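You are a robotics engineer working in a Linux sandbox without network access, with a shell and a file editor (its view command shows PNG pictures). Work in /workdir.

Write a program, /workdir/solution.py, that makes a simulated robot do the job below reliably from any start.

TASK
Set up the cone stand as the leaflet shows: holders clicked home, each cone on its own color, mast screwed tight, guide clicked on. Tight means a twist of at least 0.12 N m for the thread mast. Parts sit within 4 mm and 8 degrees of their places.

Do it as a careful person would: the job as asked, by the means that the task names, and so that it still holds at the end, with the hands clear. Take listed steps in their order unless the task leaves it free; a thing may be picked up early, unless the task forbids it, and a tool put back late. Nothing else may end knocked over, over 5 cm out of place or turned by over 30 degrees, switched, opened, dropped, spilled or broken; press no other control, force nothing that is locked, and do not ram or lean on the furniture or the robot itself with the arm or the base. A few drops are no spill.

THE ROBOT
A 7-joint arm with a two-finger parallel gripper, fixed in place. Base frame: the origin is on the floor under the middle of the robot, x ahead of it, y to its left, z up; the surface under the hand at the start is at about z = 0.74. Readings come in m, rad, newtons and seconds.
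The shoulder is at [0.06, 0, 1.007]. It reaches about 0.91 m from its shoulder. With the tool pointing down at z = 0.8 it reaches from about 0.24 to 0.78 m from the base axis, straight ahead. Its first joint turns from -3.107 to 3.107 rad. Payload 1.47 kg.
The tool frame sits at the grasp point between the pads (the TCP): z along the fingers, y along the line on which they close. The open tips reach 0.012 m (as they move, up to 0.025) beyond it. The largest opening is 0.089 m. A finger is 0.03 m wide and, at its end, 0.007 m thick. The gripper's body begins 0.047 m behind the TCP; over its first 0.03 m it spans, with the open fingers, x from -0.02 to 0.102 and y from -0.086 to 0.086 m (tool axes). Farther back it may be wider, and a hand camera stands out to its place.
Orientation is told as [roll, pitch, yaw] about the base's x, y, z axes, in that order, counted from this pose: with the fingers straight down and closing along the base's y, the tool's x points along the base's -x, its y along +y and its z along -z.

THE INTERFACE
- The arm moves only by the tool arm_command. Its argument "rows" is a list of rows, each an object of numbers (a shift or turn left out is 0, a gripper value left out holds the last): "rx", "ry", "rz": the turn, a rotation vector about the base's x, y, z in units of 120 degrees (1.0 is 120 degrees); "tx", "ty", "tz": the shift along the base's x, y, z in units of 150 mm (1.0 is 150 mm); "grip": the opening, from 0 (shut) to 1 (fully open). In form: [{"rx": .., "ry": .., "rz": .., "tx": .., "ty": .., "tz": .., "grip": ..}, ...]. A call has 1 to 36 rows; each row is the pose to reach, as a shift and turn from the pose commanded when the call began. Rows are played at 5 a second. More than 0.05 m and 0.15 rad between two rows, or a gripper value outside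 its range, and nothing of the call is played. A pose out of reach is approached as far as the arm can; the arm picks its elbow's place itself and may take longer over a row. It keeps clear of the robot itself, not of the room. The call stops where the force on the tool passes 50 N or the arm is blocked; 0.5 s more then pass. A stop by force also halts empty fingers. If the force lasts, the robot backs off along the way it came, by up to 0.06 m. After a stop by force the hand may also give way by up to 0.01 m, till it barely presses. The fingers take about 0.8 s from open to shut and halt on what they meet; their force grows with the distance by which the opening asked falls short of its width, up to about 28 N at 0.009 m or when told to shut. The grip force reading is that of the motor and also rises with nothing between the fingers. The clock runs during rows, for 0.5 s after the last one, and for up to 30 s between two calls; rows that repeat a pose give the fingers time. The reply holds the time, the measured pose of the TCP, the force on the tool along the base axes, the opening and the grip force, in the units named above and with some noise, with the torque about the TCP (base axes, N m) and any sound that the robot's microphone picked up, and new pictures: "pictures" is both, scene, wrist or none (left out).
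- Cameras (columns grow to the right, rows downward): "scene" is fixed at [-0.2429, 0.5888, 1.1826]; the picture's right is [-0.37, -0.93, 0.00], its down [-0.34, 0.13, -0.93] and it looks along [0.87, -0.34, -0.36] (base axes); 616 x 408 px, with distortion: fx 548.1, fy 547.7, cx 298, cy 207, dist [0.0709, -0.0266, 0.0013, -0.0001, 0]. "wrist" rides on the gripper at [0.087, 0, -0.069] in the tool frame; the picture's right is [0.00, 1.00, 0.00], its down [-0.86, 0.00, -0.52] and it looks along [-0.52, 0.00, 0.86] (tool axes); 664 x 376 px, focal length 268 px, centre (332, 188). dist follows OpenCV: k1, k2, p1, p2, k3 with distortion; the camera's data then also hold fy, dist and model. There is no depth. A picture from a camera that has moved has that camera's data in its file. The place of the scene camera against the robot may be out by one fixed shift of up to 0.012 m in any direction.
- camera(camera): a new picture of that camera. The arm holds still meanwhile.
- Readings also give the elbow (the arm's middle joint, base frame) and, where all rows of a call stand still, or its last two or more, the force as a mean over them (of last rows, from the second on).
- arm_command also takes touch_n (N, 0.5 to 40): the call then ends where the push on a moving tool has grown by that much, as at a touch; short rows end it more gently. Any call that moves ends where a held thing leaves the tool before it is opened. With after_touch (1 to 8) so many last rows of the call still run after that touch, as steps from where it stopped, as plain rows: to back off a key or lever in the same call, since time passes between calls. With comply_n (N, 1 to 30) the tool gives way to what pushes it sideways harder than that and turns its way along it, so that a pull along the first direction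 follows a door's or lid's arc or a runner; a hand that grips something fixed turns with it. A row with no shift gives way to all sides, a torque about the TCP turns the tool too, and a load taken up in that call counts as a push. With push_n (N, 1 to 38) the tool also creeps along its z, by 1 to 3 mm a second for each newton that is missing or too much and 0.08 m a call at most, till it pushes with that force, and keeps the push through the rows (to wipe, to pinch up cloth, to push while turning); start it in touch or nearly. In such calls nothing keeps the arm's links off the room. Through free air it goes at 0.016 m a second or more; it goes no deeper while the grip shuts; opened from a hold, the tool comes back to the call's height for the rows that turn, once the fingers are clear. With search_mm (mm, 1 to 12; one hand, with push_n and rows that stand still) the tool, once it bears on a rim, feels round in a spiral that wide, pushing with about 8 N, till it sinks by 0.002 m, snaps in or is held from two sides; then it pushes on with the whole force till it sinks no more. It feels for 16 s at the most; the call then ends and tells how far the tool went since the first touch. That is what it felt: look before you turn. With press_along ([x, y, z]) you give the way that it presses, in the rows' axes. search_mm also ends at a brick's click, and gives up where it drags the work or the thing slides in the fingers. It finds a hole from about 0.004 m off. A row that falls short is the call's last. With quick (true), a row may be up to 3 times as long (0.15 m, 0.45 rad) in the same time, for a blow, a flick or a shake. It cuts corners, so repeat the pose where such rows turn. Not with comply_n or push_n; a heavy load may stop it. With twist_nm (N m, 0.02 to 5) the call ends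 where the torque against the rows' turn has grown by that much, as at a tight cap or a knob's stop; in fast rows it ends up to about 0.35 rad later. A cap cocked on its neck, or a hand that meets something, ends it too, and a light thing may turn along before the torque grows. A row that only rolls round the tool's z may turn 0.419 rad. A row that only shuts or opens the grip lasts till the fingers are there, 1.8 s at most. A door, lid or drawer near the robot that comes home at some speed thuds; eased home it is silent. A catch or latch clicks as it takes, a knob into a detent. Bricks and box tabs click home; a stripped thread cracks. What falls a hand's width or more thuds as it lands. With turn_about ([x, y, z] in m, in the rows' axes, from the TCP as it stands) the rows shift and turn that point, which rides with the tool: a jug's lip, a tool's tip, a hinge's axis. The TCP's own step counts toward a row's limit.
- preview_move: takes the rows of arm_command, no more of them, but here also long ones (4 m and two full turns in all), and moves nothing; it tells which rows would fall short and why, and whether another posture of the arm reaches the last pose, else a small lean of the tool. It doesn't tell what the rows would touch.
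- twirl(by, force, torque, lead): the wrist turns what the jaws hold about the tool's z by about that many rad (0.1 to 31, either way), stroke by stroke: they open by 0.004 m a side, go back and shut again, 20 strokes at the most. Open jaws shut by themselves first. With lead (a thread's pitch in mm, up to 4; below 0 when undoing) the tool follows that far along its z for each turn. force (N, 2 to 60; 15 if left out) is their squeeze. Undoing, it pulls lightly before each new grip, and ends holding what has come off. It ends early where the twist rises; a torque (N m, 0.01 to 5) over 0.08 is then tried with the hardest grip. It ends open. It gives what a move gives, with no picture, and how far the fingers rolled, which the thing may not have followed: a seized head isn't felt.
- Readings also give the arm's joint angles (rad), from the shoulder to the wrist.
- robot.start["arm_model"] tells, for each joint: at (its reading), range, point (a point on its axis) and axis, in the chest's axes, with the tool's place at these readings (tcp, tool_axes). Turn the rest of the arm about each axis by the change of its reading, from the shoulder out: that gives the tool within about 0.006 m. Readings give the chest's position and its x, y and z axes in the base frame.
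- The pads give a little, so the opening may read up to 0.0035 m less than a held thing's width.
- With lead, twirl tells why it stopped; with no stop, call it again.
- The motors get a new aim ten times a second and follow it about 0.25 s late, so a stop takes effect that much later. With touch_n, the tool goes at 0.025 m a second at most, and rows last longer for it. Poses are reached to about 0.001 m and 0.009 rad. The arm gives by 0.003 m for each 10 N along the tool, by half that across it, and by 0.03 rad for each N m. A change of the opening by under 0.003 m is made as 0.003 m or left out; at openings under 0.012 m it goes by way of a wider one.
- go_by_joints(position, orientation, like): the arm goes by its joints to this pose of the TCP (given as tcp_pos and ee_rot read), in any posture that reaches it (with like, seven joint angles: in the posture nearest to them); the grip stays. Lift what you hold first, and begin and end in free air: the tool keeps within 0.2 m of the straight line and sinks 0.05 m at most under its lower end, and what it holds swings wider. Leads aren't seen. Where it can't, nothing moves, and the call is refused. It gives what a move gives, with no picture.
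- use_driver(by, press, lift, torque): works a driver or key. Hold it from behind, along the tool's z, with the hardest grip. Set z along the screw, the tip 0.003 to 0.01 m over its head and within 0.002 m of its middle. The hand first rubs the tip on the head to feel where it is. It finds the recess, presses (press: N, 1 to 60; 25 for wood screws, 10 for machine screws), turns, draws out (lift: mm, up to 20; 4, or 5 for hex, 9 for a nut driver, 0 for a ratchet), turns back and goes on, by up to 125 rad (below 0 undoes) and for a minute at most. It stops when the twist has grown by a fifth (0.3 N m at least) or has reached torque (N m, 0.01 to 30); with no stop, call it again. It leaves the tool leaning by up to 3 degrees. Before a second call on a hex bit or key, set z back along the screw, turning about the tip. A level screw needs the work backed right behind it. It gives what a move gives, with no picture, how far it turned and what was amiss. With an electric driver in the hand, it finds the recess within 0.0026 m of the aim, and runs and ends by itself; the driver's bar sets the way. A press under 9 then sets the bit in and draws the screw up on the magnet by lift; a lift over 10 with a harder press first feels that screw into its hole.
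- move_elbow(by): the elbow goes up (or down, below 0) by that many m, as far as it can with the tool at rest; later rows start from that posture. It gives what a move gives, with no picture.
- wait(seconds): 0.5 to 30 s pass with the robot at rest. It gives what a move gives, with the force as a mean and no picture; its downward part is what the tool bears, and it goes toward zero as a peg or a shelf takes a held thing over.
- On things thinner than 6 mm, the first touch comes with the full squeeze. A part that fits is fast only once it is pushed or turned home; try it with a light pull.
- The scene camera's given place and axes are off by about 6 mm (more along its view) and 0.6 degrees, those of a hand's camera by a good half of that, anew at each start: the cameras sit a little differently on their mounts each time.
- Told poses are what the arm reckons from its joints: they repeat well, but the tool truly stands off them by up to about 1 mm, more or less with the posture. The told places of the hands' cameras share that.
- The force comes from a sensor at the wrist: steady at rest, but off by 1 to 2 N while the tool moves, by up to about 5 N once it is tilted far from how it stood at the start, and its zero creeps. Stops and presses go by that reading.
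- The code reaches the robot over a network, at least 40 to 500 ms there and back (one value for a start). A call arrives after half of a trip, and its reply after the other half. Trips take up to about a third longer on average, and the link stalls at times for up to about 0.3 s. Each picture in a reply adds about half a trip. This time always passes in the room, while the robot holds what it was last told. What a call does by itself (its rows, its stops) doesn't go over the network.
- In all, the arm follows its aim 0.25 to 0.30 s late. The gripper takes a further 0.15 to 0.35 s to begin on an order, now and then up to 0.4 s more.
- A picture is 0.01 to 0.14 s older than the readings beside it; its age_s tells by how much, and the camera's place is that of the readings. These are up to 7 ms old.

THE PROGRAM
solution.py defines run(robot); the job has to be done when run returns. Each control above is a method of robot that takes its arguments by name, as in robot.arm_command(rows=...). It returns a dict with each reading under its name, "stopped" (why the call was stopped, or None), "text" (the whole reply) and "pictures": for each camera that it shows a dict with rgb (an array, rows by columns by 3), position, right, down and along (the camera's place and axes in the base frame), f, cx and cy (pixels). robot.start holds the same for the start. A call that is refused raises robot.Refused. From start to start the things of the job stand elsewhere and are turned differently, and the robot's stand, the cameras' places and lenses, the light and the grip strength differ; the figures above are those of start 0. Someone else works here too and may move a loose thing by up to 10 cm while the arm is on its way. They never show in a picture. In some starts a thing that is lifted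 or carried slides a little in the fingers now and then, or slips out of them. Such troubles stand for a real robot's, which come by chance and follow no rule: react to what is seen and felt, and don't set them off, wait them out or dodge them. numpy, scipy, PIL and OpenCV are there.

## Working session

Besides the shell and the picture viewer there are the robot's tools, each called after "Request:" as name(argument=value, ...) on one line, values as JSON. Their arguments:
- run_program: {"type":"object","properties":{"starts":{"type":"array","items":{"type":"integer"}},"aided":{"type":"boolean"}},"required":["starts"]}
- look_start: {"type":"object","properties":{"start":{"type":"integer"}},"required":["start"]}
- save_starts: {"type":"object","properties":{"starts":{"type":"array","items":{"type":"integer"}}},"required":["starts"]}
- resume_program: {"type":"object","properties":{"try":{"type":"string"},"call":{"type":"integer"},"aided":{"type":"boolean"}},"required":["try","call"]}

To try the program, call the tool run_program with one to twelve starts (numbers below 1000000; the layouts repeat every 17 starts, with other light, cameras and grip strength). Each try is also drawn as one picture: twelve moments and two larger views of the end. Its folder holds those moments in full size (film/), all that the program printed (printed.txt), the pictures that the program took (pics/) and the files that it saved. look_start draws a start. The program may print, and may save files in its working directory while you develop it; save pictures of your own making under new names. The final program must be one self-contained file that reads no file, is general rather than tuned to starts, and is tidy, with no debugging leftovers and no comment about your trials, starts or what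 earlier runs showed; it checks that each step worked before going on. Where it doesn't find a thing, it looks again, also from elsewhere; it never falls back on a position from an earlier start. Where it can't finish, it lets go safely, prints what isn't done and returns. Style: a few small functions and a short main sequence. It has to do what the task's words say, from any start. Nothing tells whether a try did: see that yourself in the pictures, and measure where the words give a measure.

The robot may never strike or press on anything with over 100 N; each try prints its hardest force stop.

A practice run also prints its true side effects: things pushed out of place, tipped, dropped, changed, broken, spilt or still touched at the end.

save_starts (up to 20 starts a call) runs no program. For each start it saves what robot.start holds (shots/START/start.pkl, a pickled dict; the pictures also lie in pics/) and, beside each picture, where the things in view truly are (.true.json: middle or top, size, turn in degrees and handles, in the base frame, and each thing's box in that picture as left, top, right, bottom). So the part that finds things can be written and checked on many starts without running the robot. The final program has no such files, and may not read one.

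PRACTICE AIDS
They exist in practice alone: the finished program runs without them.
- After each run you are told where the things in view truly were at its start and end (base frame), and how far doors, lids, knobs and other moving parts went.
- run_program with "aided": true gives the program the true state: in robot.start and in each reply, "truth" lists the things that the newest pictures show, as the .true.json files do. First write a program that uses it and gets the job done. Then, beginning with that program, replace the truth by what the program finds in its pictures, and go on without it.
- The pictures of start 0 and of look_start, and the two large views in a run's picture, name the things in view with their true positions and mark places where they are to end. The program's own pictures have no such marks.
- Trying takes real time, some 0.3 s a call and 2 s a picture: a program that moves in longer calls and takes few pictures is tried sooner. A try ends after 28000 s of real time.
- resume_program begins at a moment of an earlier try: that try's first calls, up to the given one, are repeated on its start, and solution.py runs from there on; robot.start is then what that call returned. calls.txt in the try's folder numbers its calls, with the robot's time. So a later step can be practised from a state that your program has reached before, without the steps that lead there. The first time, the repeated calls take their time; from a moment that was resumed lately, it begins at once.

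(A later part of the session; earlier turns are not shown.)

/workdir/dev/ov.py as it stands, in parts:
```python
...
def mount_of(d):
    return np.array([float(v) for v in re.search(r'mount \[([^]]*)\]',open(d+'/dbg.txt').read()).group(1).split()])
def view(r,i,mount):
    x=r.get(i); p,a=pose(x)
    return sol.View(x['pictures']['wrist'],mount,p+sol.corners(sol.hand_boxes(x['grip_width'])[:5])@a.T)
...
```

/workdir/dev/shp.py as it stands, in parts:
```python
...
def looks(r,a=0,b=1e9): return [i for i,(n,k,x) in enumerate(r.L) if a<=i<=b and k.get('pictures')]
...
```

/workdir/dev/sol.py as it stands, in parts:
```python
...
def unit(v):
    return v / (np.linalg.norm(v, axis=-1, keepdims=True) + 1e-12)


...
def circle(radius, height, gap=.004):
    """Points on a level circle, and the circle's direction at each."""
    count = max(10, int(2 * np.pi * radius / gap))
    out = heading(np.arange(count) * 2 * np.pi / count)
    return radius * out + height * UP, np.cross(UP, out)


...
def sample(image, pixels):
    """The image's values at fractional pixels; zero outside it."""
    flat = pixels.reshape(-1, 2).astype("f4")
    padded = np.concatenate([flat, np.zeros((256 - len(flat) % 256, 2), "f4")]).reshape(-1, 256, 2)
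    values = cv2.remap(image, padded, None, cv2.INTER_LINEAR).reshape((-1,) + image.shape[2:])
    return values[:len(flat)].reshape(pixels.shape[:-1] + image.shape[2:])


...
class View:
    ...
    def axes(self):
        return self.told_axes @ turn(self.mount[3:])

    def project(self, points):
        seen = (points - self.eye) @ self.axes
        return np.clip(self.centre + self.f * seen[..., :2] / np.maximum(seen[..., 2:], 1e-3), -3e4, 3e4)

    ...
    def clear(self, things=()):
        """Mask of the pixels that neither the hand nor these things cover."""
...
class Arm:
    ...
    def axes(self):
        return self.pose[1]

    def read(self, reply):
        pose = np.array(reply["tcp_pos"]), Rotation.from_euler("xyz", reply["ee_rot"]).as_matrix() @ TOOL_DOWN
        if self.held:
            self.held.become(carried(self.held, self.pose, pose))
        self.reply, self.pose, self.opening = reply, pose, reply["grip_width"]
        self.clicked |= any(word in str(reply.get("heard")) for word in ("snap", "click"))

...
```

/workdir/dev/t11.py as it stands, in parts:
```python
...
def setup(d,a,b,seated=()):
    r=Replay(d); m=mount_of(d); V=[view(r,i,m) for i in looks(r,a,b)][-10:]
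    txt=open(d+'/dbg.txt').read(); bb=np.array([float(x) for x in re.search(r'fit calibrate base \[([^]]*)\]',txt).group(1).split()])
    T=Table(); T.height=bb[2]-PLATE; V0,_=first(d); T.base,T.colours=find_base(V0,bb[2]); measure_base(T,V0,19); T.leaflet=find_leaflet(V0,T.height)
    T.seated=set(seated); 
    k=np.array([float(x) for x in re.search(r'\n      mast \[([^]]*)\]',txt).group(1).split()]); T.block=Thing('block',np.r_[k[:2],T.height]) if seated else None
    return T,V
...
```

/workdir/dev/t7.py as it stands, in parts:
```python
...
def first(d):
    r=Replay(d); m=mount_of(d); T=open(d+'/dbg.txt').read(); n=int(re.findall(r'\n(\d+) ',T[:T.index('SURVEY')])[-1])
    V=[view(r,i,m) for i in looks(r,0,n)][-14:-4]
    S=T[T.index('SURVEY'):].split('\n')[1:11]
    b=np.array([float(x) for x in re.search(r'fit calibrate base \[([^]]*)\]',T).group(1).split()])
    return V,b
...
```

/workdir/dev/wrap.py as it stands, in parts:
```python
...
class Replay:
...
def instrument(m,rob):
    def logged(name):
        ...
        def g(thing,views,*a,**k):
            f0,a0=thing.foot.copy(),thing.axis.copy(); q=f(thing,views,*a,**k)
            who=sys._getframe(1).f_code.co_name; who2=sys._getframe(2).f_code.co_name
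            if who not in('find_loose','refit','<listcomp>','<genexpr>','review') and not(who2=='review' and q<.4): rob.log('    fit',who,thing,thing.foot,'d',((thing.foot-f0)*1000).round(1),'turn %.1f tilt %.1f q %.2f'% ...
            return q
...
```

```bash
cd /workdir/dev; cat > t12.py <<'E'
from t11 import *
ims=[]
for d in sorted(glob.glob('/workdir/runs/030*'))[:9]:
    T,V=setup(d,0,50); V=first(d)[0]
    L=T.leaflet  # 25 x 19 x 3
    along=unit(L[-1,0]-L[0,0]); rising=unit(L[0,-1]-L[0,0]); mid=L[12,0]
    u,v=np.meshgrid(np.arange(-.22,-.09,.0003),np.arange(.14,0.01,-.0003)); u=u[:,::-1]
    P=mid+u[...,None]*along+v[...,None]*rising
    best=max(V,key=lambda w:sample(w.clear(),w.project(P[::20,::20])).mean()**4*cv2.contourArea(cv2.convexHull(w.project(P[::20,::20]).reshape(-1,2).astype('f4'))))
    px=best.project(P).astype('f4'); im=cv2.remap(np.ascontiguousarray(best.raw[...,::-1]),px,None,cv2.INTER_CUBIC)
    ims.append((255*(im/255.)**.6).astype('u1'))
cv2.imwrite('/tmp/a.png',np.vstack([np.hstack(ims[k:k+3]) for k in (0,3,6)]))
E
time python3 t12.py
```

```text
real	0m30.385s
user	0m32.259s
sys	0m1.800s
```

View /tmp/a.png

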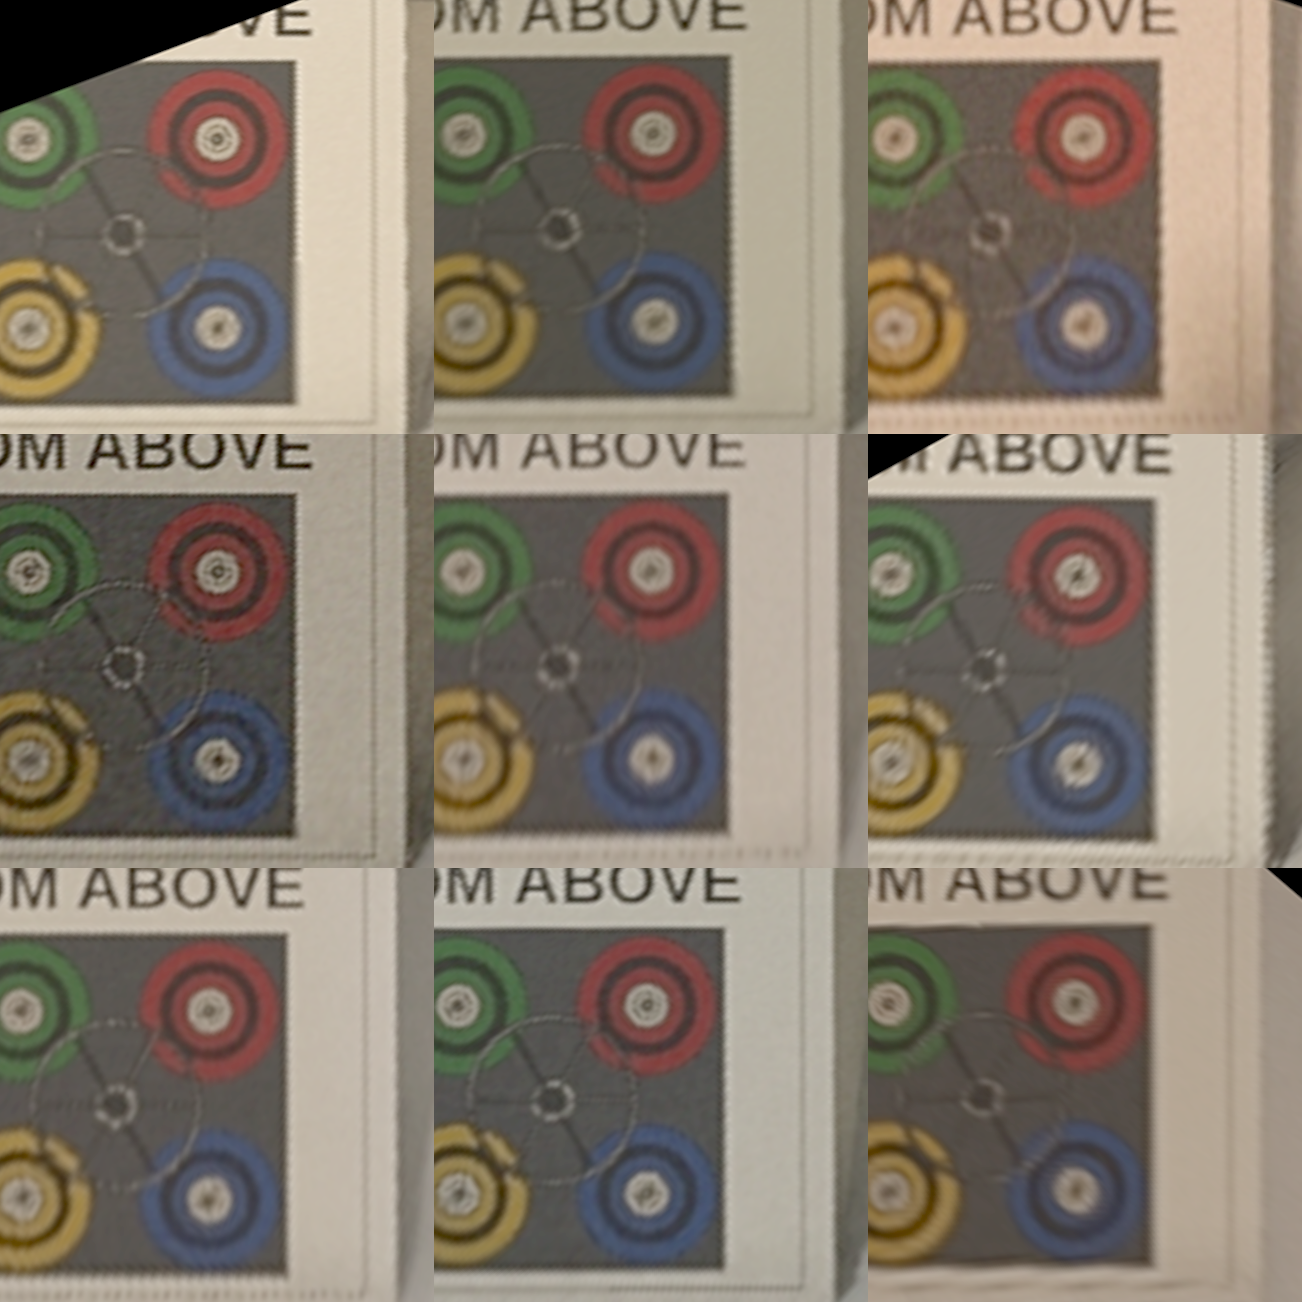

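```bash
cd /workdir/dev; sed -i "s/not in('find_loose',/not in('candidates','find_loose',/" wrap.py; for s in 112 115 116 117 118 119 123 113 122; do echo == $s; awk '/^[0-9]/{n=$1} /SURVEY|DROP|PRINT/{print n, substr($0,1,70)} /^      (mast|guide)/{print "     ",$0}' /workdir/runs/031_start$s/dbg.txt | grep -v "not all parts" | awk '/SURVEY/{printf "\n%s S",$1; next} {gsub(/ +/," "); printf " |%s",$0}' | cut -c1-220 | tail -n +3; echo; done
```

```text
== 112
109 S | mast [0.849 0.115 0.88 ] 0 | guide [ 0.753 -0.009 0.761] 0 |317 PRINT Looking again: the yellow cone is no longer in the hand.
351 S | mast [0.849 0.115 0.881] 0 | guide [ 0.754 -0.009 0.761] 0 |379 DROP mast 15 22 [0.6185 0.2861 0.876 ]
415 S | guide [ 0.754 -0.009 0.76 ] 0 | mast [0.561 0.346 0.769] 86 |415 PRINT Looking again: the hand cannot get at the mast.
449 S | guide [ 0.754 -0.009 0.76 ] 0 | mast [0.561 0.347 0.769] 82 |449 PRINT Looking again: the hand cannot get at the mast.
483 S | guide [ 0.754 -0.009 0.761] 0 | mast [0.562 0.346 0.77 ] 88 |483 PRINT Looking again: the hand cannot get at the mast.
517 S | guide [ 0.754 -0.01 0.759] 0 | mast [0.561 0.347 0.77 ] 89 |517 PRINT Looking again: the hand cannot get at the mast.
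551 S | guide [ 0.754 -0.009 0.76 ] 0 | mast [0.562 0.346 0.769] 89 |551 PRINT Looking again: the hand cannot get at the mast.

== 115
278 S | mast [0.808 0.26 0.881] 0 | guide [0.605 0.208 0.76 ] 0 |356 DROP mast 13 23 [0.6006 0.3506 0.8761]
392 S | guide [0.605 0.208 0.76 ] 0 | mast [0.689 0.473 0.751] 90 |392 PRINT Looking again: the hand cannot get at the mast.
433 S | guide [0.605 0.208 0.76 ] 0 | mast [0.689 0.472 0.751] 88 |433 PRINT Looking again: the hand cannot get at the mast.
467 S | guide [0.605 0.208 0.76 ] 0 | mast [0.689 0.472 0.751] 87 |467 PRINT Looking again: the hand cannot get at the mast.
501 S | guide [0.605 0.208 0.76 ] 0 | mast [0.689 0.473 0.751] 86 |501 PRINT Looking again: the hand cannot get at the mast.
535 S | guide [0.605 0.208 0.76 ] 0 | mast [0.689 0.472 0.751] 86 |535 PRINT Looking again: the hand cannot get at the mast.
569 S | guide [0.605 0.208 0.76 ] 0 | mast [0.689 0.472 0.751] 85 |569 PRINT Looking again: the hand cannot get at the mast.

== 116
330 S | guide [0.682 0.215 0.76 ] 0 | mast [0.386 0.329 0.769] 88 |330 PRINT Looking again: the hand cannot get at the mast.
364 S | guide [0.682 0.214 0.76 ] 0 | mast [0.386 0.329 0.77 ] 88 |364 PRINT Looking again: the hand cannot get at the mast.
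405 S | guide [0.682 0.215 0.76 ] 0 | mast [0.386 0.328 0.769] 88 |405 PRINT Looking again: the hand cannot get at the mast.
439 S | guide [0.682 0.214 0.76 ] 0 | mast [0.386 0.329 0.769] 87 |439 PRINT Looking again: the hand cannot get at the mast.
473 S | guide [0.683 0.215 0.76 ] 0 | mast [0.387 0.328 0.77 ] 90 |473 PRINT Looking again: the hand cannot get at the mast.
507 S | guide [0.682 0.214 0.76 ] 0 | mast [0.387 0.329 0.769] 89 |507 PRINT Looking again: the hand cannot get at the mast.
541 S | guide [0.682 0.214 0.76 ] 0 | mast [0.386 0.329 0.77 ] 89 |541 PRINT Looking again: the hand cannot get at the mast.

== 117
347 S | guide [0.638 0.229 0.76 ] 0
381 S | guide [0.638 0.23 0.76 ] 0 | mast [0.259 0.04 0.835] 139 |386 PRINT Looking again: the mast is not where it was.
420 S | guide [0.638 0.229 0.76 ] 0 |420 PRINT Looking again: no loose mast was found.
454 S | guide [0.638 0.229 0.76 ] 0 | mast [0.253 0.073 0.835] 32 |459 PRINT Looking again: the mast is not where it was.
493 S | guide [0.638 0.23 0.76 ] 0 |493 PRINT Looking again: no loose mast was found.
527 S | guide [0.638 0.229 0.76 ] 0 | mast [0.282 0.03 0.872] 162 |531 PRINT Looking again: no clear way was found.
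565 S | guide [0.638 0.23 0.76 ] 0 |565 PRINT Looking again: no loose mast was found.

== 118
363 S | guide [0.693 0.129 0.76 ] 0 |384 DROP guide 18 19 [0.4915 0.1952 0.9608]
420 S
454 S
488 S |488 PRINT Looking again: no loose guide was found.
522 S |522 PRINT Looking again: no loose guide was found.
556 S |556 PRINT Looking again: no loose guide was found.
590 S |590 PRINT Looking again: no loose guide was found.
624 S |624 PRINT Looking again: no loose guide was found.

== 119
343 S | guide [0.681 0.3 0.761] 0 | mast [0.603 0.551 0.754] 99 |343 PRINT Looking again: the hand cannot get at the mast.
377 S | guide [0.681 0.299 0.761] 0 | mast [0.603 0.551 0.754] 99 |377 PRINT Looking again: the hand cannot get at the mast.
411 S | guide [0.681 0.299 0.761] 0 | mast [0.603 0.552 0.754] 99 |411 PRINT Looking again: the hand cannot get at the mast.
445 S | guide [0.681 0.299 0.761] 0 | mast [0.604 0.552 0.754] 98 |445 PRINT Looking again: the hand cannot get at the mast.
479 S | guide [0.681 0.299 0.761] 0 | mast [0.603 0.552 0.754] 99 |479 PRINT Looking again: the hand cannot get at the mast.
513 S | guide [0.681 0.3 0.761] 0 | mast [0.603 0.552 0.754] 99 |513 PRINT Looking again: the hand cannot get at the mast.
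547 S | guide [0.681 0.299 0.761] 0 | mast [0.604 0.552 0.754] 99 |547 PRINT Looking again: the hand cannot get at the mast.

== 123
175 S | mast [0.722 0.12 0.881] 0 | guide [0.679 0.295 0.76 ] 0 |358 DROP mast 15 23 [0.4668 0.2564 0.8773]
394 S | guide [0.679 0.295 0.76 ] 0
428 S | guide [0.679 0.295 0.76 ] 0
462 S | guide [0.679 0.295 0.76 ] 0 | mast [0.493 0.318 0.766] 81 |466 PRINT Looking again: the mast is not where it was.
500 S | guide [0.679 0.295 0.76 ] 0 | mast [0.272 0.109 0.889] 154 |504 PRINT Looking again: the mast is not where it was.
538 S | guide [0.679 0.295 0.76 ] 0 |538 PRINT Looking again: no loose mast was found.
572 S | guide [0.679 0.295 0.76 ] 0 | mast [0.212 0.152 0.907] 141 |576 PRINT Looking again: the mast is not where it was.

== 113
175 S | mast [0.579 0.162 0.881] 0 | guide [0.589 0.339 0.761] 0 |355 DROP mast 19 22 [0.3431 0.341 0.8364]
391 S | guide [0.589 0.339 0.762] 0 | mast [0.432 0.448 0.755] 99 |457 DROP guide 8 20 [0.5658 0.344 0.9614]
494 S
528 S
562 S |562 PRINT Looking again: no loose guide was found.
596 S |596 PRINT Looking again: no loose guide was found.
630 S |630 PRINT Looking again: no loose guide was found.
664 S |664 PRINT Looking again: no loose guide was found.

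== 122
115 S | mast [0.848 0.061 0.88 ] 0 | guide [0.737 0.117 0.76 ] 0 |349 DROP mast 17 25 [0.5243 0.1404 0.8761]
385 S | guide [0.737 0.117 0.76 ] 0 | mast [0.563 0.138 0.868] 19 |429 DROP guide 15 21 [0.5455 0.1417 0.9608]
465 S | guide [0.624 0.137 0.751] 146 |473 PRINT Looking again: the fingers did not close on the guide.
509 S
545 S |545 PRINT Looking again: no loose guide was found.
579 S |579 PRINT Looking again: no loose guide was found.
613 S |613 PRINT Looking again: no loose guide was found.
647 S |647 PRINT Looking again: no loose guide was found.
```

```bash
cd /workdir/dev; cat > t13.py <<'E'
from t11 import *
# crops of the survey views round a point
def crops(d,a,b,p,n=4,size=.13):
    d='/workdir/runs/'+d; r=Replay(d); m=mount_of(d); V=[view(r,i,m) for i in looks(r,a,b)][-10:]
    p=np.array(p); P=p+circle(.07,0)[0]
    V.sort(key=lambda v:-sample(v.clear(),v.project(P)).mean()-.01/np.linalg.norm(v.eye-p)); out=[]
    for v in V[:n]:
        c=v.project(p); s=size*v.f/((p-v.eye)@v.axes[:,2]); k=330/(2*s)
        M=np.array([[k,0,165-k*c[0]],[0,k,165-k*c[1]]]); out.append(cv2.warpAffine(np.ascontiguousarray(v.raw[...,::-1]),M,(330,330),flags=cv2.INTER_CUBIC))
    return np.hstack(out)
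if __name__=='__main__':
  cv2.imwrite('/tmp/a.png',np.vstack([crops('031_start117',0,347,[.415,.268,.78]),crops('031_start118',0,420,[.495,.196,.87]),crops('031_start113',0,494,[.62,.42,.76],size=.2),crops('031_start115',0,392,[.66,.45,.76],size=.2),crops('031_start119',0,343,[.6,.52,.76],size=.2)]))
E
python3 t13.py
```

```text
(no output)
```

View /tmp/a.png

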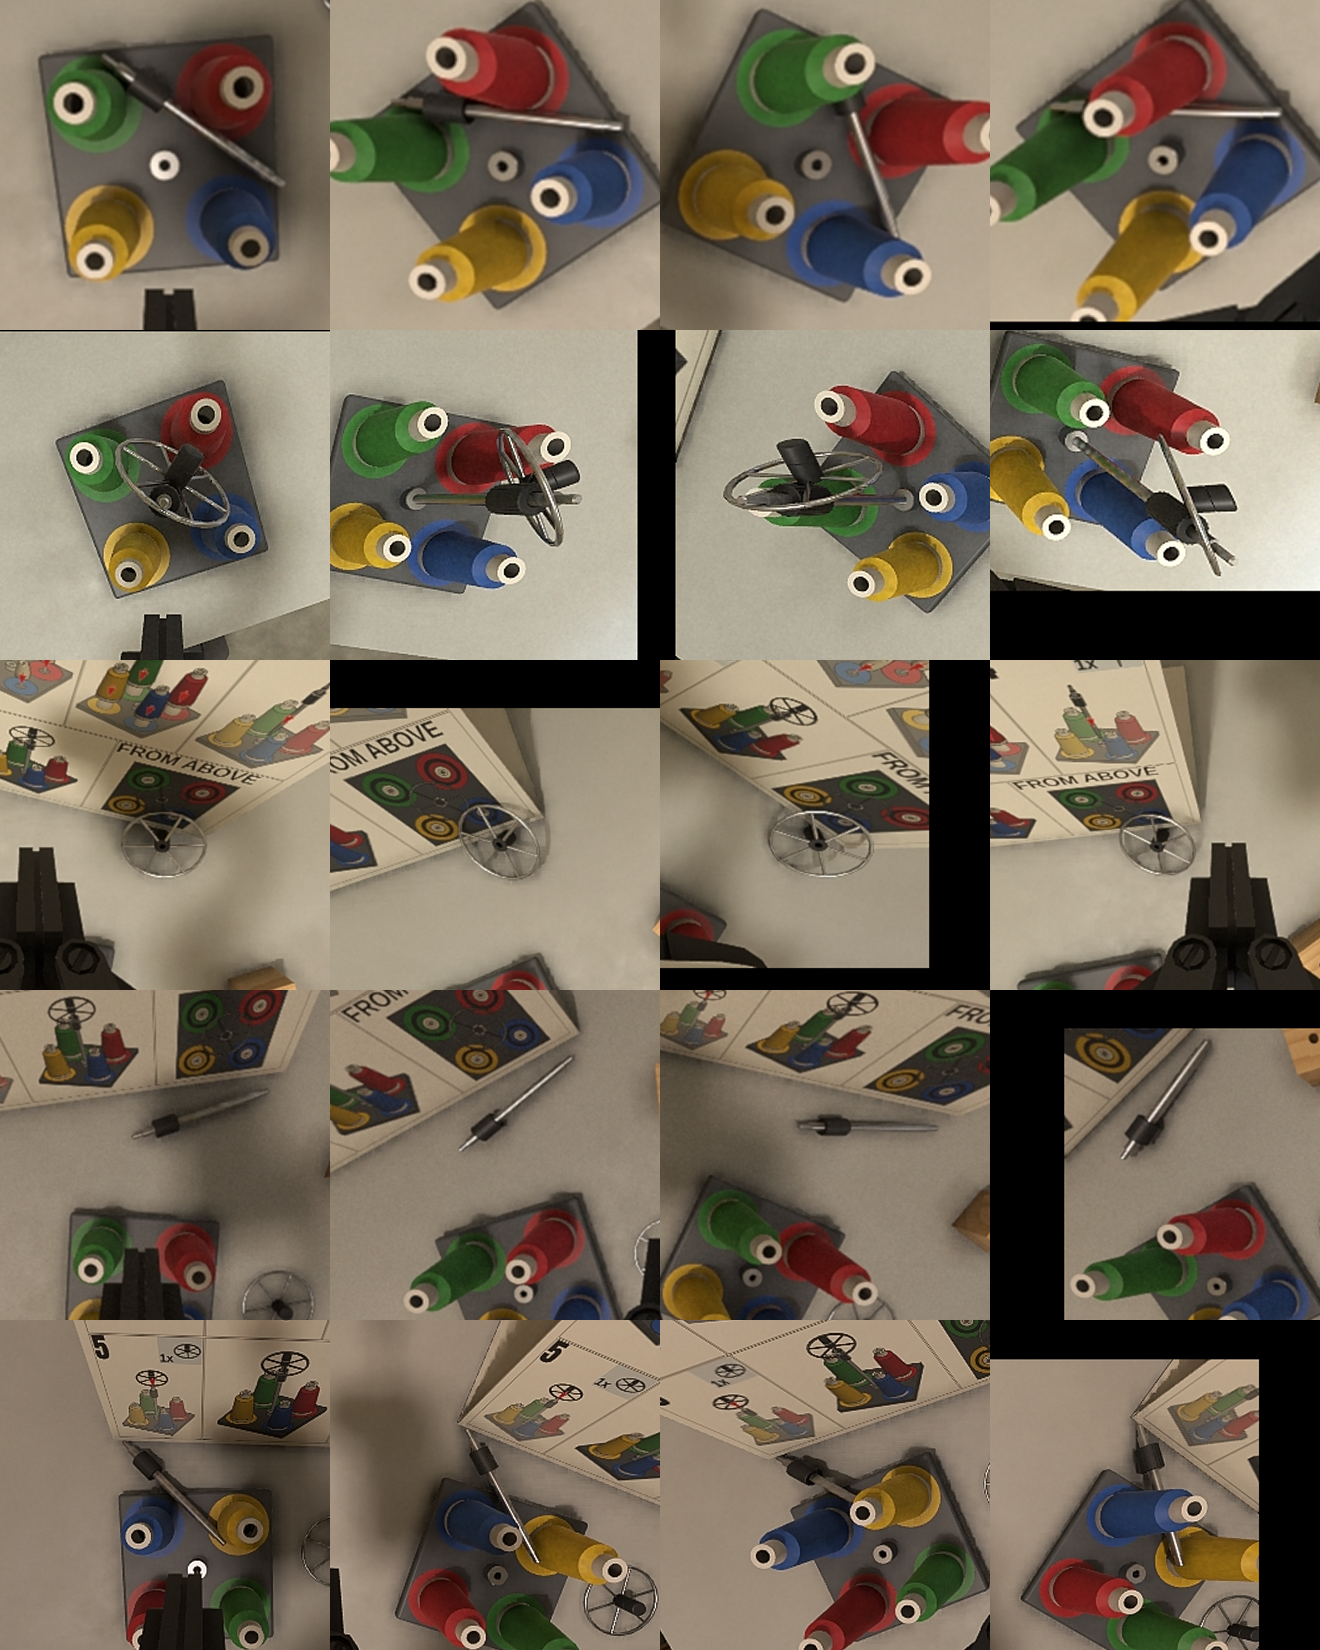

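```bash
cd /workdir/runs; grep -H -E "(mast|guide|holder|cone) is no longer" */printed.txt | sed -E 's/\/printed.txt:(\[[0-9]+\])? ?Looking again: the/ /; s/ is no longer in the hand.//' | tr '\n' ';'; echo; ls -d */ | wc -l; grep -H "DROP guide" */dbg.txt | cut -c1-100; cd ../dev; python3 - <<'E'
import re,glob
# for each real slip: what had happened between the grasp and the loss
for f in sorted(glob.glob('/workdir/runs/0[23]*/dbg.txt')):
    L=open(f).read().split('\n')
    for i,l in enumerate(L):
        if 'no longer in the hand' in l and ('mast' in l or 'guide' in l):
            print(f[14:28],l); print('\n'.join('   '+x[:200] for x in L[i-3:i]))
E
```

```text
021_start1  blue cone;028_start17  holder;028_start17  holder;028_start18  holder;028_start23  holder;029_start24  holder;029_start26  holder;029_start26  holder;029_start28  holder;029_start28  holder;029_start30  blue cone;029_start32  holder;029_start32  holder;029_start32  red cone;029_start33  holder;029_start33  holder;029_start33  holder;029_start33  yellow cone;029_start40  holder;029_start40  holder;030_start100  holder;030_start106  blue cone;030_start107  green cone;030_start110  green cone;030_start110  mast;031_start112  yellow cone;
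87
030_start102/dbg.txt:  DROP guide 11 18 [0.6192 0.3662 0.9611]
030_start103/dbg.txt:  DROP guide 6 18 [0.7517 0.2094 0.9597]
030_start104/dbg.txt:  DROP guide 7 19 [0.6441 0.3029 0.9597]
030_start109/dbg.txt:  DROP guide 12 22 [0.5681 0.2253 0.9616]
031_start113/dbg.txt:  DROP guide 8 20 [0.5658 0.344  0.9614]
031_start114/dbg.txt:  DROP guide 18 20 [0.5042 0.2391 0.9598]
031_start118/dbg.txt:  DROP guide 18 19 [0.4915 0.1952 0.9608]
031_start120/dbg.txt:  DROP guide 18 19 [0.5289 0.2329 0.9609]
031_start121/dbg.txt:  DROP guide 14 19 [0.4702 0.2818 0.9605]
031_start122/dbg.txt:  DROP guide 15 21 [0.5455 0.1417 0.9608]
030_start110/d   PRINT Looking again: the mast is no longer in the hand.
   385 grip<take<turn_over<bring<assemble 2  t 951.0 [0.6638, 0.1082, 0.7676] F [-0.6, -0.3, -0.1] w 0.0213 28.2 q357 [ 0.4 -0.3  0.4] mean force: [-0.35, -0.22, -0.07]
   386 move<lift<take<turn_over<bring<assemble 6  t 953.0 [0.6641, 0.1081, 0.8175] F [-1.0, 0.4, -1.1] w 0.0213 28.1 q357 [ 0.4 -0.3  0.4] mean force: [-1.01, 0.25, -1.07]
   388 travel<turn_over<bring<assemble 27  t 958.1 [0.6866, 0.2774, 0.842] F [-0.7, 0.2, -0.6] w 0.0 22.5 q357 [ 0.5 -0.4 -0.3] heard: thud stopped in row 12: the held thing left the tool; the commanded 
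```

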